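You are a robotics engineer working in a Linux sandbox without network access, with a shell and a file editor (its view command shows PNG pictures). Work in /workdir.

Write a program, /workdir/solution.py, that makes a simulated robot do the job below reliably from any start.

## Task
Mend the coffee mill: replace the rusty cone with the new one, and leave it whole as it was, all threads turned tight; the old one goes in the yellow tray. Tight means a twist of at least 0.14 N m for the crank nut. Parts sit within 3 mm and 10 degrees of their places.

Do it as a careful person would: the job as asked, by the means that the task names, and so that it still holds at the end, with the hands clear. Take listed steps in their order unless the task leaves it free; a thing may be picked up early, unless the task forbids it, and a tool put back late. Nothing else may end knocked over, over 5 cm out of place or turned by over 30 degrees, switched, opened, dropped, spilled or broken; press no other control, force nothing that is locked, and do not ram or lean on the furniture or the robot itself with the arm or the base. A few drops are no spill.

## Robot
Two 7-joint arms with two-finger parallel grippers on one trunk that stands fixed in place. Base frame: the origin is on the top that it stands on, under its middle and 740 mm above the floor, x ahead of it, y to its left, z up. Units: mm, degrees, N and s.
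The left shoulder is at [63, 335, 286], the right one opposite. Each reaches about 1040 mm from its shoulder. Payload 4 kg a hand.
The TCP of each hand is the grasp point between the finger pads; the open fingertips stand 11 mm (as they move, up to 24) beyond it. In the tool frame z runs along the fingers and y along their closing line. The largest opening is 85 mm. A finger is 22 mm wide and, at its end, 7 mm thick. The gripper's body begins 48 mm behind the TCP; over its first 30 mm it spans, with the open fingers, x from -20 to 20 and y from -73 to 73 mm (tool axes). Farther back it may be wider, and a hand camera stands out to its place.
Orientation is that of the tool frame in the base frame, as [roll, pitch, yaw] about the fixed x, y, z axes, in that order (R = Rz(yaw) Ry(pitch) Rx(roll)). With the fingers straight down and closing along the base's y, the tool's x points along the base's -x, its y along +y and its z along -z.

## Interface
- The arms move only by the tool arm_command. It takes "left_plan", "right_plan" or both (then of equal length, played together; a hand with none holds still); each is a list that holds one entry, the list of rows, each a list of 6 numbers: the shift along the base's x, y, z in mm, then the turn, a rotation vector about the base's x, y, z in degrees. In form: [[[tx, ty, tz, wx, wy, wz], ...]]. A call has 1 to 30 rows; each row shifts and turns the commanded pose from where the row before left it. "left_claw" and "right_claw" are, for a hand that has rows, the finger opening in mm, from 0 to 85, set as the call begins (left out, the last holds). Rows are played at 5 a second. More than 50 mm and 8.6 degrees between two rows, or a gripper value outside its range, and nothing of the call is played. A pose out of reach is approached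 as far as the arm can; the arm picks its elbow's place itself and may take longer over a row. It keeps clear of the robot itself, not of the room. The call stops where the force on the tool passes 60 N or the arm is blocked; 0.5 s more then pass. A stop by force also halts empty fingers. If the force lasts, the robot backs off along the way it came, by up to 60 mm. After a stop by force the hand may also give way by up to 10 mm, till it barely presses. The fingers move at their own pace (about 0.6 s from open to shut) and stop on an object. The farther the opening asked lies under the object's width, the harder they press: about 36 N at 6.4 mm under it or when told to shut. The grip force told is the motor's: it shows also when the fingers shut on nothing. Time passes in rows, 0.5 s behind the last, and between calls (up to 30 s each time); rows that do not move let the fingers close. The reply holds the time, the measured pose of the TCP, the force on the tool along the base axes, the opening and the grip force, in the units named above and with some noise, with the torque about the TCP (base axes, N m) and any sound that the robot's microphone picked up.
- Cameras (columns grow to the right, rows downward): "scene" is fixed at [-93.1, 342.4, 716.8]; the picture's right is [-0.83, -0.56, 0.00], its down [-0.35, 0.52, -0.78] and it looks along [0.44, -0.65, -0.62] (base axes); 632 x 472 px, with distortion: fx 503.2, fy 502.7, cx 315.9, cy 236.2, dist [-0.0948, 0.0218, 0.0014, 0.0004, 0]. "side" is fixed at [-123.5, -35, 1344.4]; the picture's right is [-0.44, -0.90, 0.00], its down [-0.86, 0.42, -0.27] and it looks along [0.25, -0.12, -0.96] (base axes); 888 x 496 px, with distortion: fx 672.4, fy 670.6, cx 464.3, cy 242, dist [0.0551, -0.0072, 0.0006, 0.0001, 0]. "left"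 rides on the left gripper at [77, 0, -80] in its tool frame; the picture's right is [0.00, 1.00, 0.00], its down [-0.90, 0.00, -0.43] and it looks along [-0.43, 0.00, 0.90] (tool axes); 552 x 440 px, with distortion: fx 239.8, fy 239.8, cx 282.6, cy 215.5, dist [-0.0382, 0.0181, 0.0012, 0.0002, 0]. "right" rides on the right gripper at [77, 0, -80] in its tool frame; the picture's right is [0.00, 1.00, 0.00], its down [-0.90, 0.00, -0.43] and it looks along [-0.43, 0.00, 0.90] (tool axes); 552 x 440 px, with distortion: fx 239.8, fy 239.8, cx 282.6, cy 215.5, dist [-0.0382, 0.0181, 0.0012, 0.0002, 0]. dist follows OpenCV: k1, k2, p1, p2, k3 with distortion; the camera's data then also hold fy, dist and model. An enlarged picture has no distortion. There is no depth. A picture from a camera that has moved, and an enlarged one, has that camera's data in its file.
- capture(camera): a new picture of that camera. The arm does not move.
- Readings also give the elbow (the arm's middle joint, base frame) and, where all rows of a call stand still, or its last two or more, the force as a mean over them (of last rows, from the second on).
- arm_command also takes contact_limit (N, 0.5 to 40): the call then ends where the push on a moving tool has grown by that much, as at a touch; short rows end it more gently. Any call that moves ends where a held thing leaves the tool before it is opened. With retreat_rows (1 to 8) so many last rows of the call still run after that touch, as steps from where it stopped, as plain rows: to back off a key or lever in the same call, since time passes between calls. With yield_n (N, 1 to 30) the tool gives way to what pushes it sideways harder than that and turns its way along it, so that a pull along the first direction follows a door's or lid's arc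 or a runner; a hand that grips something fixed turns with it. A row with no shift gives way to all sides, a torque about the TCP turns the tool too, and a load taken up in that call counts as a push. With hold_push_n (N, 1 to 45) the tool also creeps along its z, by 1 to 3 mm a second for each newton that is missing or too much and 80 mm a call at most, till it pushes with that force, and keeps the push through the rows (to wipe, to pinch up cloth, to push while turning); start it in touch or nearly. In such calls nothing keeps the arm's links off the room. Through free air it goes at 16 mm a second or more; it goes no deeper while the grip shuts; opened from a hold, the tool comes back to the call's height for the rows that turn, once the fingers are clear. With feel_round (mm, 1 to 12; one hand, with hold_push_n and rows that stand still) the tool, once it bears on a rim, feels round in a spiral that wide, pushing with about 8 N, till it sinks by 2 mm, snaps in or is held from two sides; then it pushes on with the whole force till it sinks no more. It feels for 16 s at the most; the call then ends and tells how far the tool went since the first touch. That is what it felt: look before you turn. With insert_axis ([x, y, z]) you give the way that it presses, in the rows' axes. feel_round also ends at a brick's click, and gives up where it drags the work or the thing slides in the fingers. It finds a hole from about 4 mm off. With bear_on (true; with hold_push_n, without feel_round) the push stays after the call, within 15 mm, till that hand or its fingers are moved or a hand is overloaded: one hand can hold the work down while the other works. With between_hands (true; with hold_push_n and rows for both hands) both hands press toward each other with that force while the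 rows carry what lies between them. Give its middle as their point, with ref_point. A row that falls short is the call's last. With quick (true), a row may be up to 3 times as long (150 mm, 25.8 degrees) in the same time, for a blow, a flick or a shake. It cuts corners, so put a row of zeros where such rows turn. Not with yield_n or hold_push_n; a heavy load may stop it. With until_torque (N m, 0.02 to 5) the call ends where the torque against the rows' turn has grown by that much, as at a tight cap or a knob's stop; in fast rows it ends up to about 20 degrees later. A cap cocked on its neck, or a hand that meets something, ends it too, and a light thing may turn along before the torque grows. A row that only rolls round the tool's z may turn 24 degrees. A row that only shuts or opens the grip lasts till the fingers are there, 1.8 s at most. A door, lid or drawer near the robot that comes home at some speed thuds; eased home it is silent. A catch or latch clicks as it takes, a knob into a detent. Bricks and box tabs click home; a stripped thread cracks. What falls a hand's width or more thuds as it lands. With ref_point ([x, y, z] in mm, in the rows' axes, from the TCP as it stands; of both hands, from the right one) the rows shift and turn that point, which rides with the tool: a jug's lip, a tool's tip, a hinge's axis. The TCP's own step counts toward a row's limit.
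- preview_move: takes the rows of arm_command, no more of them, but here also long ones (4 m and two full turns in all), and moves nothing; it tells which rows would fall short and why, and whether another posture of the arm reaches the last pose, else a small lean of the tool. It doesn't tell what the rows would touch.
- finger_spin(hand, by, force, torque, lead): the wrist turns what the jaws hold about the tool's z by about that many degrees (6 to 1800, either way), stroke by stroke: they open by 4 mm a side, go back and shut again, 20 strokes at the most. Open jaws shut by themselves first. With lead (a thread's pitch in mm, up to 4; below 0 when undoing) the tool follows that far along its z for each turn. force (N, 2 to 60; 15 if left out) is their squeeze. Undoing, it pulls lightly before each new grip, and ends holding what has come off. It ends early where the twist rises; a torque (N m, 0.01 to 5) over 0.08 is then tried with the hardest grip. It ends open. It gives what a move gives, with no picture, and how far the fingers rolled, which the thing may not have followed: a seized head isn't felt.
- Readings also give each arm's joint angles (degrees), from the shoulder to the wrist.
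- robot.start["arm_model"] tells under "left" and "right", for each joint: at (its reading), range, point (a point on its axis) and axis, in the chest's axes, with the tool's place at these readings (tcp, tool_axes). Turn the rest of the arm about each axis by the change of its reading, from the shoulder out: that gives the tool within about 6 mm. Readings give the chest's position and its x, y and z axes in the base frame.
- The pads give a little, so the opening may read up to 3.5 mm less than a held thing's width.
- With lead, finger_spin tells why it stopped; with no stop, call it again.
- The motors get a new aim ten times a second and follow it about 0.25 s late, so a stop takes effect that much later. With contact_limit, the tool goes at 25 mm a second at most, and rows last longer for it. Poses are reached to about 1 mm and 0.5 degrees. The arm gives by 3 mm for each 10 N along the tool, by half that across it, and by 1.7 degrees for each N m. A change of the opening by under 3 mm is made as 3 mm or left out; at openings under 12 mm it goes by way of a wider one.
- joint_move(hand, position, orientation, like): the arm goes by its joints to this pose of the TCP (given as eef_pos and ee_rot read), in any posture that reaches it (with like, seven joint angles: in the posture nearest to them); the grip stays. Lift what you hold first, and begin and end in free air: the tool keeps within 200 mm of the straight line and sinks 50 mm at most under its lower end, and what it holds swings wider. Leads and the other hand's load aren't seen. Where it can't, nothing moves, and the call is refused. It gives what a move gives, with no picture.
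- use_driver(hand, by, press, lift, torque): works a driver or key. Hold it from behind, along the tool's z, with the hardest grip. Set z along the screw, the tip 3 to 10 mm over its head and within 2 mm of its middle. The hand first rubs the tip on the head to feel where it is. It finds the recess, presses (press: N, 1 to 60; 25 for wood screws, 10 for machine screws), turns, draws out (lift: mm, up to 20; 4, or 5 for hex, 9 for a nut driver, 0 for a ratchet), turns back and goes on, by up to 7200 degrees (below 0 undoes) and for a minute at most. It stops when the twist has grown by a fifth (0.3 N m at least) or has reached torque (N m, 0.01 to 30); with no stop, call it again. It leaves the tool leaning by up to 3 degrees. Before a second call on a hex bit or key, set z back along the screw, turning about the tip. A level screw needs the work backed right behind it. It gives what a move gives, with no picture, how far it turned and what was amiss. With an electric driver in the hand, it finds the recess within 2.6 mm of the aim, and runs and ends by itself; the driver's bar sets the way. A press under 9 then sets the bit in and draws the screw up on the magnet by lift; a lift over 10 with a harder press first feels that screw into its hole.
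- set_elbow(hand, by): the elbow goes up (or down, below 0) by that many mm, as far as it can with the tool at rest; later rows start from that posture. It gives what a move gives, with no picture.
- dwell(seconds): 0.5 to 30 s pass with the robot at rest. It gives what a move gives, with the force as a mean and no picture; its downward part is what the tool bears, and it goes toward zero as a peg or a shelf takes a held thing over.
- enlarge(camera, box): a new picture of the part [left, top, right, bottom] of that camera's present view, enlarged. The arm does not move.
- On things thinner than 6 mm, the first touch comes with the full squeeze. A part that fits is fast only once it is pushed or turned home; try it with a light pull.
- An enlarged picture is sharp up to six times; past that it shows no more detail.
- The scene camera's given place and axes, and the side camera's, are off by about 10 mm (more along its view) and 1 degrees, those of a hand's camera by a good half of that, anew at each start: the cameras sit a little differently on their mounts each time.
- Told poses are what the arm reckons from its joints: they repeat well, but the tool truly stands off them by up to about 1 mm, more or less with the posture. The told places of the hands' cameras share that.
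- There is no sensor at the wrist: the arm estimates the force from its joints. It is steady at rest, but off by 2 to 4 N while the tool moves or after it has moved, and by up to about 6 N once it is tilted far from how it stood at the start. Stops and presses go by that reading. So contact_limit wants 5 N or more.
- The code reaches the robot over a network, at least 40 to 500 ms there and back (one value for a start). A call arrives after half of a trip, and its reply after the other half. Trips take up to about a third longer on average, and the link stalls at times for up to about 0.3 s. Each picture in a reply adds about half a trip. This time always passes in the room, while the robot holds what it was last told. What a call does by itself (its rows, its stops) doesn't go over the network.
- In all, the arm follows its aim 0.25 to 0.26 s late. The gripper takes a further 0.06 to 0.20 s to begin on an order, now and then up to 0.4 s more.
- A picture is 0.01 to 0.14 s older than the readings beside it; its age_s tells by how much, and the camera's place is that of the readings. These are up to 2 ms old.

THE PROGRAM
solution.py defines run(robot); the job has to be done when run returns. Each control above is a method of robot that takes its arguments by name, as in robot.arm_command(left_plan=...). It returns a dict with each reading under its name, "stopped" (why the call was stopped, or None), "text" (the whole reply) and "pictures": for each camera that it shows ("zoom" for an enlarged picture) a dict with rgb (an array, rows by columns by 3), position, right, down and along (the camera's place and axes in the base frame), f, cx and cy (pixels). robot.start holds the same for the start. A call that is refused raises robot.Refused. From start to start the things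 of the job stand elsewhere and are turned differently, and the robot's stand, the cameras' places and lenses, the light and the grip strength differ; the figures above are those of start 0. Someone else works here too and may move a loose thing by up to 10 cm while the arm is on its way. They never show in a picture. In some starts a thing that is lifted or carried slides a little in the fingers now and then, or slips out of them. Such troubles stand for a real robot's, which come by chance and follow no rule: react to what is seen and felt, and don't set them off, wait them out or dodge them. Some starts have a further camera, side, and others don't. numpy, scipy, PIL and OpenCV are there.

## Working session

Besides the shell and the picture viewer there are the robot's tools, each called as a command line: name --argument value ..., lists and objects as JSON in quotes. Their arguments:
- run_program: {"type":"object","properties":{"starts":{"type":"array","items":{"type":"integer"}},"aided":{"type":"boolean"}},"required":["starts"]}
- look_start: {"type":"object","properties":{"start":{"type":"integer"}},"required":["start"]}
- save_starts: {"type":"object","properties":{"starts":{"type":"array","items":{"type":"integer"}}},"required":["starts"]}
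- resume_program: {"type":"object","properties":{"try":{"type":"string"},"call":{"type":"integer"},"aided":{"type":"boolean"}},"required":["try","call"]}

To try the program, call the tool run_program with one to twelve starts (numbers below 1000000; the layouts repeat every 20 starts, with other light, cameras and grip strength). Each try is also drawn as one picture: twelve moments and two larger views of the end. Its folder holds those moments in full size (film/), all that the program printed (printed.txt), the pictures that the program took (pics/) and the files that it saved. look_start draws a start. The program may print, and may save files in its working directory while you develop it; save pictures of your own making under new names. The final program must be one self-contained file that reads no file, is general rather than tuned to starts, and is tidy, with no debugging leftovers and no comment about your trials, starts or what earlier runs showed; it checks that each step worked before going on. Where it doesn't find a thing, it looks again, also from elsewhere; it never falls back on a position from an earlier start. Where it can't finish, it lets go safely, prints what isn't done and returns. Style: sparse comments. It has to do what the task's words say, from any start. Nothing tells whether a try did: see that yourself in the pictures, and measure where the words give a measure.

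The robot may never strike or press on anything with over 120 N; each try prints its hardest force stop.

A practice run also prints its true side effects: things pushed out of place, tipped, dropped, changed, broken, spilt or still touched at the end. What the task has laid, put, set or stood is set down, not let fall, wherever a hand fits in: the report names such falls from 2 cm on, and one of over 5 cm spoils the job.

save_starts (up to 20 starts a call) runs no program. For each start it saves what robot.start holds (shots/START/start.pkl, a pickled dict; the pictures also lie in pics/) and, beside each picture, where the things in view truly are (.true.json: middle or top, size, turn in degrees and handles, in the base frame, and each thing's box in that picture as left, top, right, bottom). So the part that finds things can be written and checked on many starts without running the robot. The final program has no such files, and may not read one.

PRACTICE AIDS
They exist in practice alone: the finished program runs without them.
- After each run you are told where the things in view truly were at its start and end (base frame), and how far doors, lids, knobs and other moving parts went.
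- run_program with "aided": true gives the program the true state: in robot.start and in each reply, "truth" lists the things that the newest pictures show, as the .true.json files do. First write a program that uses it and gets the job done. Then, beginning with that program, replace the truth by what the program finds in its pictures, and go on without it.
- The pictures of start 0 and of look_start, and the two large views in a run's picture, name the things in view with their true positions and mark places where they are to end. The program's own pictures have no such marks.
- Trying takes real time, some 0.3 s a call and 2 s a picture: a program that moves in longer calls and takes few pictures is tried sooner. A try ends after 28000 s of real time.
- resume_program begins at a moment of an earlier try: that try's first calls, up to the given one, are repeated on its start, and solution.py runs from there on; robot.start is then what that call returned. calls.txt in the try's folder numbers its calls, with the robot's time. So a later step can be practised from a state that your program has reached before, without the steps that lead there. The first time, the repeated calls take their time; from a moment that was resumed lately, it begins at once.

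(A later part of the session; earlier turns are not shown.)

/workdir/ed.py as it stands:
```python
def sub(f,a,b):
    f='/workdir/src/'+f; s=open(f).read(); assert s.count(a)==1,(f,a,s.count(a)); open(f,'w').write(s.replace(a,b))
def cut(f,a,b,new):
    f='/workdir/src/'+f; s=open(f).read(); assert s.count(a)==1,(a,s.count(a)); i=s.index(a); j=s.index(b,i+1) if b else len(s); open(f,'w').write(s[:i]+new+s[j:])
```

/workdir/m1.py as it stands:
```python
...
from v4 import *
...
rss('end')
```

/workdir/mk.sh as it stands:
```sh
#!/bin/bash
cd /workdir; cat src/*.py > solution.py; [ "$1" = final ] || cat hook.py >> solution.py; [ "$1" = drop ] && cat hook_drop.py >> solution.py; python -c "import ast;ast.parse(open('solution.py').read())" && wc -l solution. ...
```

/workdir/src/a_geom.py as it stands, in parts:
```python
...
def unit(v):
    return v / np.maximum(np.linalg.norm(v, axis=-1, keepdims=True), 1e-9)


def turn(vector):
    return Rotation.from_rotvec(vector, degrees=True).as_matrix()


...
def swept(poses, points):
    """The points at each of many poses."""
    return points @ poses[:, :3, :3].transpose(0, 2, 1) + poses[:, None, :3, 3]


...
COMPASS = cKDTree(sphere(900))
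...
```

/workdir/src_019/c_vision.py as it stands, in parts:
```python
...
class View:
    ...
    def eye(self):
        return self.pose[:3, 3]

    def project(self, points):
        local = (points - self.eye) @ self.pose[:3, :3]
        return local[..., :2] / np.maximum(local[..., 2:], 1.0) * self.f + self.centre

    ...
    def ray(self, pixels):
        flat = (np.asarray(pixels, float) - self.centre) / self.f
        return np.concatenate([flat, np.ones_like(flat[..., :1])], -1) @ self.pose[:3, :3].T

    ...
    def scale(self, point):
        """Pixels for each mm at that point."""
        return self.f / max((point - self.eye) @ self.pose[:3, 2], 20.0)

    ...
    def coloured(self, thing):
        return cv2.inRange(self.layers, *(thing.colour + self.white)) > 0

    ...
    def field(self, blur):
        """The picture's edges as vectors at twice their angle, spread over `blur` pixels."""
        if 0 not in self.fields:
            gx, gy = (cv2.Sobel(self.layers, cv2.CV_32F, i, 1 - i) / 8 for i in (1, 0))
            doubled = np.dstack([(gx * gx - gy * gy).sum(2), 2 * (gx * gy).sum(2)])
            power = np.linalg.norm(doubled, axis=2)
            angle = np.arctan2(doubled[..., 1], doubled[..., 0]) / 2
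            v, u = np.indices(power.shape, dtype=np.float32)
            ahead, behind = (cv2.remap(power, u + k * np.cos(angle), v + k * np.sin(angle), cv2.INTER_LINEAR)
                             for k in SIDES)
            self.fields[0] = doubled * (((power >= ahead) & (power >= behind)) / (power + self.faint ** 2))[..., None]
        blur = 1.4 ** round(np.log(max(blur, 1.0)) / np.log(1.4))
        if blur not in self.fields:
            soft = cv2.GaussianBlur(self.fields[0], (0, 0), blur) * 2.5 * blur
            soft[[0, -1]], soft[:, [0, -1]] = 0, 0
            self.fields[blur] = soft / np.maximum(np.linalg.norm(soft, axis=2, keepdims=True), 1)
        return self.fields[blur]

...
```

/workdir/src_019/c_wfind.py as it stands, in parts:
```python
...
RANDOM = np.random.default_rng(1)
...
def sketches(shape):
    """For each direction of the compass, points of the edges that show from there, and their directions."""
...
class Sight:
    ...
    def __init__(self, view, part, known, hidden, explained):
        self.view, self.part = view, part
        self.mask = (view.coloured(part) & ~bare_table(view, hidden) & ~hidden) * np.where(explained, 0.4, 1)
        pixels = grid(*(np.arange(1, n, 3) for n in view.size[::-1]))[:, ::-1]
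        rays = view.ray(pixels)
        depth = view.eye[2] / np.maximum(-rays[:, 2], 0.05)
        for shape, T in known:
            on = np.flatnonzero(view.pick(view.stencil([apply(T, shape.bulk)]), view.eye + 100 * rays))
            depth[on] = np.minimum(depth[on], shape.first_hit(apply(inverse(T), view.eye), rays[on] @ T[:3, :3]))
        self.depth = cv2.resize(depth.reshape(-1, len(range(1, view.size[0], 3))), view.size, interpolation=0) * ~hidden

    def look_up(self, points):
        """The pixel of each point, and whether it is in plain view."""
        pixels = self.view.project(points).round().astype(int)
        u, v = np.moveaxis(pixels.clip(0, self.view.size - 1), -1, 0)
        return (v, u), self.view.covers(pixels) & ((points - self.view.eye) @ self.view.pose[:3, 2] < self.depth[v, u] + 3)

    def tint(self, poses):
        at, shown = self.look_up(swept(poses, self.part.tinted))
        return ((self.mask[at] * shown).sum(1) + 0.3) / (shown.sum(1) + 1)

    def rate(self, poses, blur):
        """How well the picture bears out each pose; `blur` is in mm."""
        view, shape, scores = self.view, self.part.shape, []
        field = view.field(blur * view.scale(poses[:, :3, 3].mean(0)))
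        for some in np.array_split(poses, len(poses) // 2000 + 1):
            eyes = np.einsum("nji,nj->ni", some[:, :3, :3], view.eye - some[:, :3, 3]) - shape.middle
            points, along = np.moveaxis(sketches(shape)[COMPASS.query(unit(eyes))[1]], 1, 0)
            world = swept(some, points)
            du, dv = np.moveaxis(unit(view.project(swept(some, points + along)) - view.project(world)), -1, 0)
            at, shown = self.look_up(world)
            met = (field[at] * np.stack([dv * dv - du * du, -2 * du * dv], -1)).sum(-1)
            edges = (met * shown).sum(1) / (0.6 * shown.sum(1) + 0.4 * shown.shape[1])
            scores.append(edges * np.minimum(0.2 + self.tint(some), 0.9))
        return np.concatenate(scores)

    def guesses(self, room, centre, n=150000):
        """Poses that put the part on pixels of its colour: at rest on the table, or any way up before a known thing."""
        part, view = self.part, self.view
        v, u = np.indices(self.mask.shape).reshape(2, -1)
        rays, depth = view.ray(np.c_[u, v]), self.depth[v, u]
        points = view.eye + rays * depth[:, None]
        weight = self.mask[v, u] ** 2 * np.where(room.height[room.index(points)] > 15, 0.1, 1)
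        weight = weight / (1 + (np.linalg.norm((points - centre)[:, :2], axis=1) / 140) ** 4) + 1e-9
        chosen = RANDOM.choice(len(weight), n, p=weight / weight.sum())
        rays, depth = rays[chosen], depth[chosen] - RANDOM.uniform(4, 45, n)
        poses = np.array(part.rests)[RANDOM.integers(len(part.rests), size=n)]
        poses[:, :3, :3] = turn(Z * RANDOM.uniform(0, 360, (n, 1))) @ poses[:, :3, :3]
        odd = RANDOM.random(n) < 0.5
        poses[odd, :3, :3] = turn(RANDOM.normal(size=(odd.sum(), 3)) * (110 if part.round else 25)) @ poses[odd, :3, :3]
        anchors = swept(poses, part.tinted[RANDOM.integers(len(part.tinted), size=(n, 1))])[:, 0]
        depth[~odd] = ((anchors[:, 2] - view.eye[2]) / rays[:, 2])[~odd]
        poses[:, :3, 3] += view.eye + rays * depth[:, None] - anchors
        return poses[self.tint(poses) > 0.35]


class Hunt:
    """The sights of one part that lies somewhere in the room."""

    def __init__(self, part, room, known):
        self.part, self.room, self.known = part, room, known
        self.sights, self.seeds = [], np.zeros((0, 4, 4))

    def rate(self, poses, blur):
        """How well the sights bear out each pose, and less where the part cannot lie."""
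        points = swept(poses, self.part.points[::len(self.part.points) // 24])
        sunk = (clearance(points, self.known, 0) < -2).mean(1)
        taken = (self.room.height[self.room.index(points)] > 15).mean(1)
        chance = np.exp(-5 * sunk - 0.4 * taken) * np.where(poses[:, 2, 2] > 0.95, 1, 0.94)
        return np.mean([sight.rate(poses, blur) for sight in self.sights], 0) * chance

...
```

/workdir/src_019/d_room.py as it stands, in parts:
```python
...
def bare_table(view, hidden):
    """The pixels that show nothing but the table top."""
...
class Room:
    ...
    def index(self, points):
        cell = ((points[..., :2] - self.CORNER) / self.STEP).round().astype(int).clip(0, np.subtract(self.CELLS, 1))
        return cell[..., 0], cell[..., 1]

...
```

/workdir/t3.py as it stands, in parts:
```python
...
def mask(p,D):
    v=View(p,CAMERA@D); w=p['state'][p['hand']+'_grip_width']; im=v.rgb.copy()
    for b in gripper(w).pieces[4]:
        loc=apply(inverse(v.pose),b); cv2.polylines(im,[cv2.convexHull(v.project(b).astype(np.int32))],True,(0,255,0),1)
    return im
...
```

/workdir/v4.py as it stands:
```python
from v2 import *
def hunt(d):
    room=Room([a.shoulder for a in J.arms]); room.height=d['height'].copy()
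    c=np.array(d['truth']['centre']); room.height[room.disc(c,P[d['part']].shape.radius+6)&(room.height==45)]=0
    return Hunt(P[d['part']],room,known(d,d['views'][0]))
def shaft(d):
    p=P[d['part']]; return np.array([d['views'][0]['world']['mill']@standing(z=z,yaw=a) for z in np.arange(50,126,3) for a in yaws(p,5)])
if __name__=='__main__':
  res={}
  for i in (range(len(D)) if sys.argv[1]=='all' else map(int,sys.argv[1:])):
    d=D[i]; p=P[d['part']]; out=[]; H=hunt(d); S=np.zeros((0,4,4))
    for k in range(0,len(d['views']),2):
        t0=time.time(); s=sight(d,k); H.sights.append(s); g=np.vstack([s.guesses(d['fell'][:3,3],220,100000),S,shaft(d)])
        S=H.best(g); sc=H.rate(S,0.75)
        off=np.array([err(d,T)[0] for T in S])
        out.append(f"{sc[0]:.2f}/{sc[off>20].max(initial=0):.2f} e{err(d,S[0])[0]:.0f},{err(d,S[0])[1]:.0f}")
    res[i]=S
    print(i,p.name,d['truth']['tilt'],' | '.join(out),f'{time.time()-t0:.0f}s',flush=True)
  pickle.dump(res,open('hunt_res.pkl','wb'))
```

```bash
cd /workdir; sed -n 400,800p src/f_job.py; cat hook.py hook_drop.py
```

```text
            arm.release(grasp.opening)
            self.mounted += [part] * mounted
            self.give_up(arm, start, f"the {part.name} sticks")
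        if not grasp.plain:
            part.tried.append((grasp.kind, lean(part.pose)))
        self.fallen.pop(part, None)
        part.views = []

    def spot_is_free(self, arm, T):
        view = arm.see_all()
        hidden = self.hidden(arm, view)
        points = (apply(T, arm.part.points)[::2, None] + ring(14, 0, n=6)).reshape(-1, 3) * [1, 1, 0]
        points = points[view.pick(~ndimage.binary_dilation(hidden, iterations=8), points)]
        taken = points[~view.pick(bare_table(view, hidden), points)]
        if len(taken) <= 0.1 * len(points) + 2:
            return True
        self.room.block(taken.mean(0), 30, 50)
        return False

    def set_down(self, arm, T, target):
        part = arm.part
        self.travel(arm, shifted(T @ inverse(arm.held), Z * HOVER))
        if target == "tray":
            before = self.tray.pose
            self.look_again(arm, self.tray)
            T = shifted(T, (self.tray.pose - before)[:3, 3])
        elif not self.spot_is_free(arm, T):
            raise Hindered("the spot is taken")
        arm.line(shifted(T @ inverse(arm.held), Z * 35))
        if not self.check_hold(arm):
            raise Hindered(f"the {part.name} has shifted in the fingers")
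        floor = TRAY_FLOOR * (target == "tray")
        calm = lean(T @ inverse(part.rest)) < 4 and T[2, 3] < floor + 4
        goal = T @ inverse(arm.held)
        arm.line(shifted(goal, Z * 30))
        arm.feel(shifted(goal, -Z * (4 if calm else 0)), 6)
        if arm.pose[2, 3] > goal[2, 3] + 4:
            arm.line(shifted(goal, Z * HOVER))
            self.barred.append(goal)
            if target == "aside":
                self.room.block(T[:3, 3], 35, 30)
            raise Hindered(f"something lay under the {part.name}")
        arm.release(round(arm.grasp.width + (15 if calm and target == "aside" else 8)))
        part.pose, part.lost = shifted(T, Z * calm * (floor + part.rest[2, 3] - T[2, 3])), not calm
        self.progress()
        if abs(arm.aim[2, 1]) > 0.55:
            arm.line(shifted(arm.aim, -20 * unit(arm.aim[:3, 2] * [1, 1, 0])), 4)
        arm.line(backed(arm.aim, HOVER), 45 if calm else 8)
        if calm:
            self.look_again(arm, part)

    def set_on_mill(self, arm, T):
        part = arm.part
        seat = inverse(self.mill.pose) @ T
        self.travel(arm, raised(T @ inverse(arm.held), CARRY))
        self.look_again(arm, self.mill)
        T = self.mill.pose @ seat
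        above = shifted(T, Z * (SHAFT_TOP + 5 - T[2, 3]) + heading(137 * part.misses) * min(0.4 * part.misses, 1.2))
        arm.line(shifted(above @ inverse(arm.held), Z * 7))
        if not self.check_hold(arm):
            raise Hindered(f"the {part.name} has shifted in the fingers")
        arm.settle(above @ inverse(arm.held))
        goal = shifted(arm.aim, Z * (T[2, 3] - above[2, 3] - 3))
        for limit in (7, 11):
            arm.feel(goal, limit)
            short = (arm.pose @ arm.held)[2, 3] - T[2, 3]
            if short < 1.8:
                break
        else:
            part.misses += 1
            arm.feel(shifted(arm.aim, Z * (above[2, 3] - T[2, 3] - short + 5)), 15)
            raise Hindered(f"the {part.name} stopped {short:.0f} mm short of its seat")
        arm.release(round(arm.grasp.width + 15))
        part.pose, part.seat, part.misses = T, seat, 0
        self.mounted.append(part)
        self.progress()
        arm.line(backed(arm.aim, HOVER))
        if self.examine(arm, part, T, 2)[0] < LIKELY - 0.1:
            part.lost = True
            raise Hindered(f"the {part.name} is not to be seen on its seat")

    # the nut

    def nut_grasp(self, roll):
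        return plain_grasp(self.nut, bearing(self.mill.pose[:3, 3] - self.arm.shoulder) + roll)

    def on_nut(self, roll):
        return standing(*self.nut.pose[:3, 3]) @ self.nut_grasp(roll).way

    def set_nut(self, height):
        self.nut.seat = standing(z=height)
        self.nut.pose = self.mill.pose @ self.nut.seat

    def reach_for_nut(self):
        """Check the mill's place, put the open fingers round the nut, and measure how high it stands."""
        arm, nut = self.arm, self.nut
        self.travel(arm, backed(self.on_nut(0), 50), NUT_OPENING)
        self.look_again(arm, self.mill)
        arm.settle(backed(self.on_nut(0), 22))
        view = arm.see(apply(nut.pose, NUT.bulk), 10)
        rises = span(7, 0.3)[:, None] * Z
        T = shifted(nut.pose, rises[scan(view, NUT, nut.pose, rises, 0.5).argmax()])
        T = fit([view], NUT, T, (0.05, 0.3, 2, 0, 0, 0), 1.5, axes=arm.pose)
        if agreement([view], NUT, T)[0] < 0.25:
            nut.lost = True
            raise Hindered("the nut is not on the shaft")
        self.set_nut(T[2, 3] - self.mill.pose[2, 3])
        if arm.feel(self.on_nut(0), 10):
            raise Hindered("the fingers met something on the way to the nut")
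        return nut.seat[2, 3]

    def roll_to(self, roll, rise=0.0, step=23.0):
        arm = self.arm
        angle = roll - arm.stance()[5]
        n = int(abs(angle) / step) + 1
        arm.follow([frame(arm.aim[:3, 3] + Z * rise * t, turn(Z * angle * t) @ arm.aim[:3, :3])
                    for t in np.arange(1, n + 1) / n])

    def stroke(self):
        """Undo the nut by one sweep of the wrist, and keep hold of it."""
        arm, rise = self.arm, PITCH * SWEEP / 360
        arm.grip(NUT_OPENING)
        self.roll_to(-SWEEP / 2)
        arm.settle(self.on_nut(-SWEEP / 2))
        arm.grip(0)
        if not -4 < arm.opening - self.nut_grasp(0).width < 2.5:
            raise Hindered("the fingers did not close on the nut")
        self.roll_to(SWEEP / 2, rise, 20)
        self.set_nut(min(self.nut.seat[2, 3] + rise, NUT_LOOSE))

    def undo_nut(self):
        """Run the nut up its thread, watching that it follows, then try after each stroke whether it is free."""
        arm, self.tight = self.arm, False
        for _ in range(7):
            strokes = int((NUT_LOOSE - 0.5 - self.reach_for_nut()) / PITCH * 360 / SWEEP - 0.8)
            if strokes < 1:
                break
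            for _ in range(min(strokes, 6)):
                self.stroke()
            arm.grip(NUT_OPENING)
            self.roll_to(0)
        else:
            raise Unfinished("the nut does not follow its thread")
        for _ in range(9):
            self.stroke()
            aim, before = arm.aim, arm.pose
            arm.play([shifted(aim, Z * rise) for rise in (1, 2, 3, 4, 4)])
            if arm.pose[2, 3] > before[2, 3] + 2.5:
                self.set_nut(NUT_LOOSE)
                self.nut.pose = shifted(self.nut.pose, (arm.pose - before)[:3, 3])
                return self.lift(arm, self.nut, self.nut_grasp(0))
            arm.line(aim)
        raise Hindered("the nut does not come off")

    def tighten_nut(self):
        """Turn the nut until it stands low and has twice borne a twist well above the one asked for."""
        arm, firm, torque = self.arm, 0, 2.5 * TIGHT
        height = self.reach_for_nut()
        for _ in range(10):
            self.roll_to(90)
            arm.settle(self.on_nut(90))
            by = np.clip(360 * (height - NUT_TIGHT) / PITCH, 200, 900)
            stop = arm.call("finger_spin", hand=arm.name, by=float(by), lead=PITCH, force=30, torque=torque)["stopped"]
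            arm.grip(NUT_OPENING)
            self.roll_to(0)
            before, height = height, self.reach_for_nut()
            low = height < NUT_TIGHT + 1.9
            firm = firm + 1 if low and "rose to the torque" in (stop or "") else 0
            if firm == 2:
                print(f"The nut stands at {height:.1f} mm and has borne {torque:.2f} N m.")
                self.tight = True
                return self.progress()
            if low and not firm and before < NUT_TIGHT + 1.9:
                torque = max(0.8 * torque, 1.5 * TIGHT)
        raise Unfinished("the nut does not go tight")

    # the whole

    def survey(self):
        for arm in sorted(self.arms, key=lambda arm: -arm.pose[2, 3]):
            out, azimuth, _, *attitude = arm.polar(arm.aim)
            arm.follow(paced(arm.swing(arm.from_polar(HOME, azimuth, 450, *attitude))))
        for arm in self.arms:
            arm.follow(paced(arm.swing(tool((330, 170 * arm.side, 450), 0, 8))))
            arm.raise_elbow()
            arm.easy = [arm.read(what).tolist() for what in ("eef_pos", "ee_rot", "joint angles")]
        views = {}
        for arm in self.arms:
            if not (arm.calibrate() or arm.calibrate()):
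                raise Unfinished(f"the {arm.name} camera does not show the fingers as it should")
            arm.white = table_colour(arm.see_all())
            views[arm] = arm.see_all(sharp=True)
        for thing in (self.mill, self.tray, self.new):
            best = 0.0, None
            for arm, view in views.items():
                if best[0] < SURE:
                    best = max(best, self.pick_out(arm, view, thing, (300, 0), 560), key=lambda found: found[0])
            if best[0] > LIKELY:
                self.note(thing, best[1])
        if self.mill.pose is not None:
            self.find_crank(views.values())
        for arm, view in views.items():
            self.map_room(arm, view)
        for thing in (self.mill, self.tray, self.new):
            if thing.pose is None:
                self.search(thing)
        self.arm = min(self.arms, key=lambda arm: abs(np.linalg.norm((self.mill.pose[:3, 3] - arm.shoulder)[:2]) - 470))

    def find_crank(self, views):
        """See how the bar and the crank point. The mill's x is along the bar, its -y on the crank's side."""
        def best(part, angles):
            poses = [self.mill.pose @ standing(z=part.seat[2, 3], yaw=a) for a in angles]
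            return max(poses, key=lambda T: sum(scan(view, part.shape, T, np.zeros((1, 3)), 1.5, screens)[0]
                                                + 0.2 * colour_share(view, part, T) for view in views))

        screens = [(NUT, self.nut.pose)]
        crank = fit(views, CRANK, best(self.crank, range(0, 360, 3)), (0, 0, 0, 0, 0, 3), 3, screens)
        screens.append((CRANK, crank))
        T = best(self.bar, (0, 90)) @ inverse(self.bar.seat)
        self.mill.pose = T @ standing(yaw=180 * (crank[:3, 0] @ T[:3, 1] > 0))
        self.crank.home = self.crank.seat = inverse(self.mill.pose) @ crank
        self.mounted = [self.rusty, self.bar, self.crank, self.nut]
        self.note(self.mill, self.mill.pose)

    def study_mill(self):
        """Look at the whole mill from three sides, which also tells the camera's place more exactly."""
        arm, views = self.arm, []
        for roll in (-70, 70, 0):
            self.travel(arm, backed(self.on_nut(roll), 95), 85)
            self.look_again(arm, self.mill)
            if views and apart(first, self.mill.pose) > 5:
                raise Hindered("the mill has been moved")
            first = self.mill.pose
            views.append(arm.see(apply(self.mill.pose, ring(92, 60)), 5))
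        self.find_crank(views)
        whole = joined((self.mill.shape, standing()), *[(part.shape, part.seat) for part in self.mounted[1:]])
        T, change = adjust([(view, whole, (), None) for view in views] + arm.pad_sights, self.mill.pose,
                           (2, 2, 0.5, 0, 0, 2), 2, mount_spread=(1, 1, 1, 0.3, 0.3, 0.3))
        arm.mount = arm.mount @ change
        self.note(self.mill, T)
        self.find_crank(views)
        self.studied = True

    def in_tray(self):
        x, y, z = apply(inverse(self.tray.pose) @ self.rusty.pose, CONE.middle)
        return abs(x) < 44 and abs(y) < 37 and z < 30 and not any(arm.part is self.rusty for arm in self.arms)

    def due(self):
        """The part that is next to go on the mill, if the stack is right so far and nothing else comes first."""
        n = len(self.mounted)
        return self.whole[n] if n < 4 and self.mounted == self.whole[:n] and self.in_tray() else None

    def destination(self, part):
        if part is self.rusty:
            return "tray"
        return "mill" if part is self.due() and all(other is part for other in self.fallen) else "aside"

    def take_off(self):
        if self.mounted[-1] is self.nut:
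            self.undo_nut()
        else:
            self.take(self.mounted[-1])

    def pick_up(self, part):
        """Get a fallen part back. Where it cannot be seen or reached, parts of the mill come off first."""
        if part in self.mounted or len(self.mounted) >= self.fallen[part]:
            return self.take_off()
        try:
            self.hunt(part) if part.lost else self.take(part)
        except Beyond as trouble:
            if not self.mounted:
                raise
            print(f"Trouble: {trouble}.")
            part.lost, self.fallen[part] = True, len(self.mounted)

    def inspect(self):
        """A last look at the tray and at what lies in it."""
        arm = self.go_and_see(self.tray.pose[:3, 3], 200, [])
        if arm:
            self.look_again(arm, self.tray)
            self.look_again(arm, self.rusty)

    def step(self):
        """Do the one thing that is next. Tells whether the job is done."""
        holder = next((arm for arm in self.arms if arm.part), None)
        lost = next((thing for thing in self.things if thing.lost and thing not in self.fallen), None)
        if lost in (self.mill, self.tray):
            self.search(lost)
        elif not self.studied:
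            self.study_mill()
        elif holder:
            _, _, target, T = self.plan(holder.part)
            self.set_on_mill(holder, T) if target == "mill" else self.set_down(holder, T, target)
        elif lost:
            self.hunt(lost)
            if lost in self.mounted and not lost.alike(lost.seat, lost.home, 3 + 5 * (lost is self.nut), 10):
                self.fallen[lost] = np.inf
        elif self.fallen:
            self.pick_up(list(self.fallen)[-1])
        elif self.mounted != self.whole[:len(self.mounted)]:
            self.take_off()
        elif not self.in_tray():
            self.take(self.rusty)
        elif self.due():
            self.take(self.due())
        elif not self.tight:
            self.tighten_nut()
        else:
            self.inspect()
            return True
        return False

    def progress(self):
        self.barred, self.troubles = [], 0

    def mend(self):
        self.survey()
        for _ in range(110):
            try:
                if self.step():
                    return
            except Dropped as drop:
                arm, part = drop.args
                print(f"Trouble: the {part.name} slipped out of the fingers.")
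                part.lost, self.fallen[part] = True, np.inf
                arm.grip(arm.grasp.opening)
                arm.play(paced([arm.aim, backed(arm.aim, 45)], 20))
            except Hindered as trouble:
                print(f"Trouble: {trouble}.")
                self.troubles += 1
            if self.troubles > 12:
                break
        raise Unfinished("too much went wrong")

    def undone(self):
        tasks = [] if self.studied and self.in_tray() else ["put the rusty cone in the tray"]
        tasks += [f"fit the {part.name}" for n, part in enumerate(self.whole, 1) if self.mounted[:n] != self.whole[:n]]
        return tasks + ["tighten the nut"] * (not self.tight)

    def withdraw(self):
        """Set down whatever is still held, and take the hands away."""
        for arm in self.arms:
            try:
                if arm.part:
                    poses, costs = self.free_spots(arm.part, release(arm.part, self.grasps(arm.part)[0][2], 0.1)[1])
                    costs = self.cost(arm, poses @ inverse(arm.held), arm.grasp.opening, self.around(), prior=costs)
                    self.set_down(arm, poses[costs.argmin()], "aside")
            except (Hindered, Dropped, ValueError):
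                pass
            lower, arm.part = arm.part, None
            if lower:
                arm.feel(shifted(arm.aim, -Z * arm.aim[2, 3]), 6)
            if arm.opening < NUT_OPENING - 5:
                arm.grip(arm.opening + 10)
            arm.play(paced([arm.aim, raised(backed(arm.aim, 40), 240)]))


def run(robot):
    job = Job(robot)
    try:
        job.mend()
        print("The mill is mended.")
    except (Unfinished, Hindered, robot.Refused) as trouble:
        print(f"Stopping, as {trouble}. Not done: {', '.join(job.undone()) or 'the last check'}.")
    job.withdraw()


# ---- dev hooks
import pickle as _pk, time as _tm, traceback as _tb
_REC=[]; _TR={}; _J=[None]; _LOG=open('trace.txt','w'); _N=[0]; _print=print
_NAMES={'mill':'coffee mill','tray':'scrap','crank':'mill crank'}
def _t(): return _J[0].arms[0].readings['time'] if _J[0] else 0
def _log(*a): _print(f'#{_N[0]} t={_t():.0f}',*a,file=_LOG,flush=True)
def print(*a):
    if not a[0].startswith('Looking'): _print(f'#{_N[0]} t={_t():.0f}',*a)
    _log('>>',*a)
def _ps(T): return 'None' if T is None else f"({T[0,3]:.1f},{T[1,3]:.1f},{T[2,3]:.1f} y{bearing(T[:,0]):.1f} l{lean(T):.1f})"
def _tru(th):
    t=_TR.get(_NAMES.get(th.name,th.name)); return '' if not t else f"TRUE {t.get('centre',t.get('top'))} y{t['yaw']} t{t.get('tilt')}"
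class _R:
    def __init__(s,r): s.r=r; s.start=r.start; s.Refused=r.Refused
    def __getattr__(s,n):
        def f(**k):
            r=getattr(s.r,n)(**k); _N[0]+=1
            for t in r.get('truth') or []: _TR[t['name']]=t
            ex=[l for l in r['text'].split('\n') if not l.startswith(('left_','right_','time','chest','right joints','left joints'))]
            if n=='preview_move':
                if 'every row is in reach' not in r['text']: _log('  preview',r['text'][:300])
            elif n!='enlarge':
                h=k.get('hand') or ('left' if 'left_plan' in k else 'right')
                _log('  ',n,h,{a:(len(b[0]) if 'plan' in a else b) for a,b in k.items() if a!='hand'},r[h+'_eef_pos'],r[h+'_ee_rot'],'F',r[h+'_wrist_force'],'M',r[h+'_moment'][2],'w',r[h+'_grip_width'],'el',r[h+'_elbow'],'q7',r[h+'_joint angles'][6],r['stopped'] or '',[l[:200] for l in ex if 'heard' in l or 'reach' in l or n=='finger_spin'])
            return r
        return f
def _keep(tag,view,items):
    _REC.append(dict(tag=f'{_N[0]} {tag}',jpg=cv2.imencode('.png',view.rgb)[1],f=view.f,cx=view.centre[0],cy=view.centre[1],pose=view.pose,white=view.white,tool=view.screens[0][1] if view.screens else None,w=_W[0],items=items,
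        world={t.name:t.pose for t in _J[0].things},truth=dict(_TR),mounted=[p.name for p in _J[0].mounted]))
_V=[None]; _W=[0]
def _wrap(cls,name,after):
    old=getattr(cls,name)
    def f(self,*a,**k):
        pre=a[0].held if name=='check_hold' else None
        r=old(self,*a,**k); after(self,r,pre,*a,**k); return r
    setattr(cls,name,f)
def _view(s,r,_,p): _V[0]=r; _W[0]=s.opening
_wrap(Arm,'view',_view)
_wrap(Arm,'see_all',lambda s,r,_,**k:_keep('all',r,[]))
def _ex(s,r,_,arm,th,T,*a,**k):
    _log('examine',th.name,f'q={r[0]:.2f}',f'col={colour_share(_V[0],th,r[1],s.screens(th,r[1])):.2f}',_ps(r[1]),'from',_ps(T),_tru(th)); _keep(f'{th.name} {r[0]:.2f}',_V[0],[(th.name,r[1])])
_wrap(Job,'examine',_ex)
def _ch(s,r,pre,arm):
    d=arm.held@inverse(pre); g=arm.grasp.middle
    _log('hold',arm.part.name,f'ok={r} q={agreement([_V[0]],arm.part.shape,arm.pose@arm.held)[0]:.2f} shift',(apply(arm.held,g)-apply(pre,g)).round(2),'turn',rotvec(d).round(1),_ps(arm.pose@arm.held),_tru(arm.part)); _keep(f'hold {r}',_V[0],[(arm.part.name,arm.pose@arm.held)])
_wrap(Job,'check_hold',_ch)
_wrap(Job,'plan',lambda s,r,_,p:_log('plan',p.name,_ps(p.pose),r.arm.name,'kind',r.grasp.kind,'at',apply(inverse(r.grasp.way),r.grasp.middle).round(1),'w',r.grasp.width,r.grasp.opening,'picktilt',round(180-lean(p.pose@r.grasp.way)),r.target,_ps(r.pose),'puttilt',round(180-lean(r.pose@r.grasp.way))))
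def _add(s,r,_,sight,*a): _log('hunt',s.part.name,f'{r[0]:.2f}',_ps(r[1]),apply(r[1],s.part.shape.middle).round(1),_tru(s.part)); _REC[-1]['items']=[(s.part.name,r[1])]; _REC[-1]['tag']+=f' hunt {r[0]:.2f}'
_wrap(Hunt,'add',_add)
_ola=Job.look_again
def _la(s,arm,th):
    try: _ola(s,arm,th)
    finally:
        if th.views: _log('relook',th.name,np.round(agreement([_V[0]],th.shape,th.pose,s.screens(th,th.pose)),2),_ps(th.pose),_tru(th)); _keep('relook',_V[0],[(th.name,th.pose)])
Job.look_again=_la
def _nut(s,r,_): _log('nut',round(r,2),_tru(s.nut)); _keep(f'nut {r:.2f}',_V[0],[('crank nut',s.nut.pose)])
_wrap(Job,'reach_for_nut',_nut)
def _cal(s,r,_): D=inverse(CAMERA)@s.mount; _log('cal',s.name,r,D[:3,3].round(2),rotvec(D).round(2),[round(agreement([v],sh,np.eye(4))[0],2) for v,sh,_,_ in s.pad_sights])
_wrap(Arm,'calibrate',_cal)
_wrap(Job,'study_mill',lambda s,r,_:(_cal(s.arm,0,0),_log('mill',_ps(s.mill.pose),'crank',_ps(s.crank.seat))))
_wrap(Job,'__init__',lambda s,r,_,robot:_J.__setitem__(0,s))
_run=run
def run(robot):
    t0=_tm.time(); c0=_tm.process_time()
    try: _run(_R(robot))
    except Exception: _print(_tb.format_exc()[-1500:])
    finally:
        _pk.dump(dict(rec=_REC,height=_J[0].room.height),open('rec.pkl','wb')); _print('real',round(_tm.time()-t0),'cpu',round(_tm.process_time()-c0))

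# ---- dev: let a part go mid-carry, to practise the recovery
import os as _os, re as _re
_S=int(_re.search(r'start(\d+)',_os.getcwd()).group(1))
_rng=np.random.default_rng(_S)
_LIFTS=[('crank nut',1),('crank',1),('bridge bar',1),('rusty cone',1),('new cone',1),('bridge bar',2),('crank',2),('crank nut',2)]
_DROPS={_LIFTS[i]:_rng.uniform(35,160) for i in {_S%8,(_S+3+(_S//8)%3)%8}}
_G={'left':None}
_olift=Job.lift
def _lift(s,arm,part,grasp):
    key=(part.name,1 if part in s.mounted or part in (s.new,s.rusty) else 2 if s.due() is part and grasp.plain else 0)
    _G['left']=_DROPS.pop(key,None); _olift(s,arm,part,grasp)
Job.lift=_lift
_oplay=Arm.play
def _play(s,poses,claw=None,**o):
    if s.part and _G['left'] is not None:
        d=np.cumsum([apart(a,b) for a,b in zip([s.aim,*poses],poses)])
        if d[-1]>_G['left'] and 'contact_limit' not in o:
            i=int(np.searchsorted(d,_G['left']))+1; _G['left']=None
            _oplay(s,poses[:i],claw,**o); _log('FORCED DROP',s.part.name,_ps(s.pose@s.held)); part,s.part=s.part,None
            _oplay(s,[s.aim],s.grasp.width+12); s.part=part
            return _oplay(s,[s.aim],0)
        _G['left']-=d[-1]
    return _oplay(s,poses,claw,**o)
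Arm.play=_play
```

```bash
cd /workdir; cat ed.py m1.py w1.py; ls runs | tail -20
```

```text
def sub(f,a,b):
    f='/workdir/src/'+f; s=open(f).read(); assert s.count(a)==1,(f,a,s.count(a)); open(f,'w').write(s.replace(a,b))
def cut(f,a,b,new):
    f='/workdir/src/'+f; s=open(f).read(); assert s.count(a)==1,(a,s.count(a)); i=s.index(a); j=s.index(b,i+1) if b else len(s); open(f,'w').write(s[:i]+new+s[j:])
import resource,tracemalloc
from v4 import *
rss('loaded')
tracemalloc.start()
def peak(t): c,p=tracemalloc.get_traced_memory(); print(t,'cur',c>>20,'peak',p>>20); tracemalloc.reset_peak()
d=D[3]; H=hunt(d)
for k in (0,2,4):
    s=sight(d,k); peak('sight')
    g=s.guesses(H.room,d['fell'][:3,3]); peak(f'guesses {len(g)}')
    H.rate(g[:1],1) if H.sights else 0
    q,T=H.add(s,d['fell'][:3,3],shaft(d)); peak('add')
rss('end')
from v4 import *
res=pickle.load(open('hunt_res.pkl','rb'))
def setup(i):
    d=D[i]; e=d['views'][0]; p=P[d['part']]
    J.room=hunt(d).room; J.room.update()
    for n,T in e['world'].items(): P[n].pose=T if T is not None else standing(2000,0,0); P[n].views=[]
    for n,T in d['seats'].items(): P[n].seat=T
    J.crank.home=J.crank.seat; J.mounted=[P[n] for n in e['mounted'] if P[n] is not p]; J.fallen={p:np.inf}; J.barred=[]; p.tried=[]
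    J.arm=min(J.arms,key=lambda arm: abs(np.linalg.norm((J.mill.pose[:3,3]-arm.shoulder)[:2])-470))
    J.found(p,res[i],[1]); return p
def dump(p,n=14):
    opts=[]
    for cost,arm,grasp in J.grasps(p):
        last,lying=release(p,grasp,1.0); opts.append((cost+last,cost,last,grasp.kind,arm,grasp,lying))
    opts.sort(key=lambda o:o[0])
    for tot,cost,last,kind,arm,grasp,lying in opts[:n]:
        pc=J.pick_cost(arm,p,grasp); poses,prior=J.places(p,'aside',lying); sq=J.sequel(p,poses)
        c=J.cost(arm,poses@grasp.way,round(grasp.width+8),J.around(p),prior=prior+sq); i=c.argmin()
        print(f'    {tot:.0f} g{cost:.0f} rel{last:.0f} pick{pc:.0f} put{c.min():.0f}(pr{prior[i]:.0f} sq{sq[i]:.0f})',kind,arm.name[0],f't{180-lean(p.pose@grasp.way):.0f}>{180-lean(lying@grasp.way):.0f} l{lean(lying):.0f}', 'strain',arm.strain((p.pose@grasp.way)[None]).round(2))
def show(p):
    t0=time.time()
    try: r=J.plan(p)
    except Beyond: return 'BEYOND',None
    g=r.grasp; end=p.ends[COMPASS.query(-r.pose[2,:3])[1]]
    gap=clearance(apply(p.pose@g.way,hand_points(g.opening,True)),J.around(p),10).min()
    return f"{r.arm.name[0]}{'*' if r.arm is J.arm else ''} p{g.kind[0]} at{(apply(inverse(g.way),g.middle)-Z*23).round()[[0,2]].astype(int).tolist()} +{g.opening-g.width:.0f} gap{gap:.0f} t{180-lean(p.pose@g.way):.0f}>{180-lean(r.pose@g.way):.0f} {r.target[0]} l{lean(r.pose):.0f}>{np.degrees(np.arccos(-end[2])):.0f} z{apply(r.pose,p.hull)[:,2].min():.0f} {time.time()-t0:.0f}s",(r,end)
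if __name__=='__main__':
  for i in (range(len(D)) if sys.argv[1]=='all' else [int(a.rstrip('d')) for a in sys.argv[1:]]):
    p=setup(i); out=[]
    for k in range(7):
        if f'{i}d' in sys.argv: print('  state',p.pose[:3,3].round(),round(lean(p.pose)),round(bearing(p.pose[:,2]))); dump(p,8)
        s,r=show(p); out.append(s)
        if r is None:
            if not J.mounted: break
            top=J.mounted.pop(); top.pose=standing(2000,0,0); out[-1]='off '+top.name[-4:]; continue
        r,end=r
        if r.target!='aside' or end[2]<-0.99: break
        if p in J.mounted: J.mounted.remove(p)
        p.tried.append((r.grasp.kind,lean(p.pose)))
        T=frame(r.pose[:3,3],turn(between(r.pose[:3,:3]@end,-Z))@r.pose[:3,:3]); T[2,3]-=apply(T,p.hull)[:,2].min(); p.pose=T
    print(i,p.name[-5:],D[i]['truth']['tilt'],'M' if p in J.mounted else '',' | '.join(out),flush=True)
017_start19
017_start2
017_start23
017_start26
017_start28
017_start30
017_start32
017_start33
018_start1
019_start1
019_start5
019_start8
020_start0
020_start1
020_start2
020_start3
020_start4
020_start5
020_start6
020_start7
```

```bash
cd /workdir; cp -r src src_020; cat > /tmp/e.py <<'EOF'
from ed import *
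# A memory
cut('c_wfind.py','    def rate(self, poses, blur):\n        """How well the picture','class Hunt:','''    def rate(self, poses, blur):
        """How well the picture bears out each pose; `blur` is in mm."""
        view, shape = self.view, self.part.shape
        field = view.field(blur * view.scale(poses[:, :3, 3].mean(0)))
        eyes = np.einsum("nji,nj->ni", poses[:, :3, :3], view.eye - poses[:, :3, 3]) - shape.middle
        points, along = np.moveaxis(sketches(shape)[COMPASS.query(unit(eyes))[1]], 1, 0)
        world = swept(poses, points)
        du, dv = np.moveaxis(unit(view.project(swept(poses, points + along)) - view.project(world)), -1, 0)
        at, shown = self.look_up(world)
        met = (field[at] * np.stack([dv * dv - du * du, -2 * du * dv], -1)).sum(-1)
        edges = (met * shown).sum(1) / (0.6 * shown.sum(1) + 0.4 * shown.shape[1])
        return edges * np.minimum(0.2 + self.tint(poses), 0.9)

    def guesses(self, room, centre, n=10000, rounds=15):
        """Poses that put the part on pixels of its colour: at rest on the table, or any way up before a known thing."""
        part, view, found = self.part, self.view, []
        v, u = 2 * np.indices(self.mask[::2, ::2].shape).reshape(2, -1)
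        points = view.eye + view.ray(np.c_[u, v]) * self.depth[v, u, None]
        weight = self.mask[v, u] ** 2 * np.where(room.height[room.index(points)] > 15, 0.1, 1)
        weight = weight / (1 + (np.linalg.norm((points - centre)[:, :2], axis=1) / 140) ** 4) + 1e-9
        for chosen in RANDOM.choice(len(weight), (rounds, n), p=weight / weight.sum()):
            rays = view.ray(np.c_[u[chosen], v[chosen]])
            depth = self.depth[v[chosen], u[chosen]] - RANDOM.uniform(4, 45, n)
            poses = np.array(part.rests)[RANDOM.integers(len(part.rests), size=n)]
            poses[:, :3, :3] = turn(Z * RANDOM.uniform(0, 360, (n, 1))) @ poses[:, :3, :3]
            odd = RANDOM.random(n) < 0.5
            poses[odd, :3, :3] = turn(RANDOM.normal(size=(odd.sum(), 3)) * (110 if part.round else 25)) @ poses[odd, :3, :3]
            anchors = swept(poses, part.tinted[RANDOM.integers(len(part.tinted), size=(n, 1))])[:, 0]
            depth[~odd] = ((anchors[:, 2] - view.eye[2]) / rays[:, 2])[~odd]
            poses[:, :3, 3] += view.eye + rays * depth[:, None] - anchors
            found.append(poses[self.tint(poses) > 0.35])
        return np.vstack(found)


''')
sub('c_wfind.py','''        points = swept(poses, self.part.points[::len(self.part.points) // 24])
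''','''        if len(poses) > 1500:
            return np.concatenate([self.rate(half, blur) for half in np.array_split(poses, 2)])
        points = swept(poses, self.part.points[::len(self.part.points) // 24])
''')
sub('c_wfind.py','''self.mask = (view.coloured(part) & ~bare_table(view, hidden) & ~hidden) * np.where(explained, 0.4, 1)''','''self.mask = np.float32((view.coloured(part) & ~bare_table(view, hidden) & ~hidden) * (1 - 0.6 * explained))''')
sub('c_wfind.py','''        self.depth = cv2.resize(depth.reshape(-1, len(range(1, view.size[0], 3))), view.size, interpolation=0) * ~hidden''','''        depth = np.float32(depth).reshape(-1, len(range(1, view.size[0], 3)))
        self.depth = cv2.resize(depth, view.size, interpolation=cv2.INTER_NEAREST) * ~hidden''')
EOF
PYTHONPATH=. python /tmp/e.py; sed -i 's/for k in (0,2,4)/for k in (0,2)/' m1.py; python m1.py; cat v6.py
```

```text
loaded maxrss 251 cur 251
sight cur 24 peak 75
guesses 85067 cur 34 peak 59
add cur 82 peak 128
sight cur 103 peak 154
guesses 87638 cur 103 peak 138
add cur 148 peak 197
end maxrss 474 cur 474
from v4 import *
import v2
res={}
neg=sys.argv[1]=='neg'
for i in (range(len(D)) if sys.argv[1]=='all' else range(0,36,2) if neg else map(int,sys.argv[1:])):
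    d=D[i]
    if neg:
        w=d['views'][0]['world']; names=[n for n in ('bridge bar','new cone','rusty cone','crank','crank nut') if w[n] is not None and n!=d['part']]
        n=names[(i//2)%len(names)]; d=dict(d,part=n); v2.known=known=lambda d,e:[(P[n].body,T) for n,T in e['world'].items() if T is not None]
    p=P[d['part']]; out=[]; H=hunt(d); H.known=known(d,d['views'][0])
    for k in range(0,len(d['views']),2):
        s=sight(d,k)
        if neg: s.depth=s.depth*~s.view.stencil(pieces(p.shape,w[n]),4); s.mask*=s.depth>0
        q,T=H.add(s,d['fell'][:3,3],shaft(d))
        if k: out.append(f"{q:.2f} e{err(d,T)[0]:.0f},{err(d,T)[1]:.0f}")
    res[i]=T
    print(i,p.name[-5:],' | '.join(out),end=' ;; ',flush=True)
if sys.argv[1]=='all': pickle.dump(res,open('hunt_res.pkl','wb'))
```

```bash
cd /workdir; cat > /tmp/e.py <<'EOF'
from ed import *
sub('c_vision.py','self.fields[blur] = soft / np.maximum(np.linalg.norm(soft, axis=2, keepdims=True), 1)','self.fields[blur] = np.float16(soft / np.maximum(np.linalg.norm(soft, axis=2, keepdims=True), 1))')
EOF
PYTHONPATH=. python /tmp/e.py; ./mk.sh; cat dev.py | head -20; echo "print({k:v.dtype for k,v in s.view.fields.items()}, s.view.layers.dtype, s.mask.dtype,s.depth.dtype)" >> m1.py; python m1.py; tail -5 runs/020_start0/printed.txt; tail -3 runs/020_start0/trace.txt | cut -c1-200; free -m; cat /sys/fs/cgroup/memory.events /sys/fs/cgroup/memory.max 2>/dev/null; dmesg 2>/dev/null | tail -5
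```

```text
2022 solution.py
import pickle, numpy as np, cv2, json, glob, sys, time, os
for f in sorted(glob.glob('/workdir/src/*.py')): exec(compile(open(f).read(),f,'exec'))
from pk import sheet, lab
def toolpose(p):
    s=p['state'];h=p['hand']; return frame(s[h+'_eef_pos'],Rotation.from_euler('xyz',s[h+'_ee_rot'],degrees=True).as_matrix())
def told(p):
    U,_,V=np.linalg.svd(np.c_[p['right'],p['down'],p['along']]); return frame(p['position'],U@V)
def load(r): return pickle.load(open(glob.glob(f'/workdir/runs/{r}*/pics.pkl')[0],'rb'))
def draw(view,items,up=1,screens=()):
    im=cv2.resize(view.rgb,None,fx=up,fy=up,interpolation=cv2.INTER_CUBIC) if up!=1 else view.rgb.copy()
    for k,(shape,T) in enumerate(items):
        _,px,_=view.edges(shape,T,[i for j,i in enumerate(items) if j!=k]+list(screens),spacing=4/up)
        for u in px: im[int(round((u[1]+.5)*up-.5)),int(round((u[0]+.5)*up-.5))]=[(0,255,0),(0,255,255),(255,0,255),(255,255,0),(80,80,255)][k%5]
    return im
loaded maxrss 250 cur 251
sight cur 24 peak 75
guesses 85067 cur 34 peak 59
add cur 63 peak 128
sight cur 84 peak 136
guesses 87638 cur 85 peak 120
add cur 111 peak 178
end maxrss 456 cur 456
{0: dtype('float32'), 2.7439999999999993: dtype('float16'), 1.9599999999999997: dtype('float16'), 5.378239999999998: dtype('float16'), 3.8415999999999992: dtype('float16'), 1.4: dtype('float16')} float32 float32 float32
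#168 t=257 Trouble: the crank nut slipped out of the fingers.
#293 t=482 Trouble: the rusty cone slipped out of the fingers.
#297 t=484    arm_command left {'left_plan': 12, 'left_claw': 85.0} [213.8, -211.7, 208.7] [-179.9, -14.9, -90.0] F [0.6, -2.2, -1.8] M -0.05 w 85.1 el [175.1, 147.0, 647.0] q7 10.7  []
#302 t=488 hunt rusty cone 0.00 (213.2,-220.6,58.7 y-36.8 l2.1) [ 214.  -221.4   75.1] TRUE [214.0, -219.0, 67.0] y-75.0 t0
#304 t=488    arm_command left {'left_plan': 18, 'left_claw': 85.0} [244.1, -218.6, 204.6] [-180.0, -0.1, 0.2] F [0.2, -1.4, -1.0] M -0.04 w 85.1 el [136.0, 63.8, 603.0] q7 -68.2  []
               total        used        free      shared  buff/cache   available
Mem:            3984         346        3336          13         529        3638
Swap:              0           0           0
```

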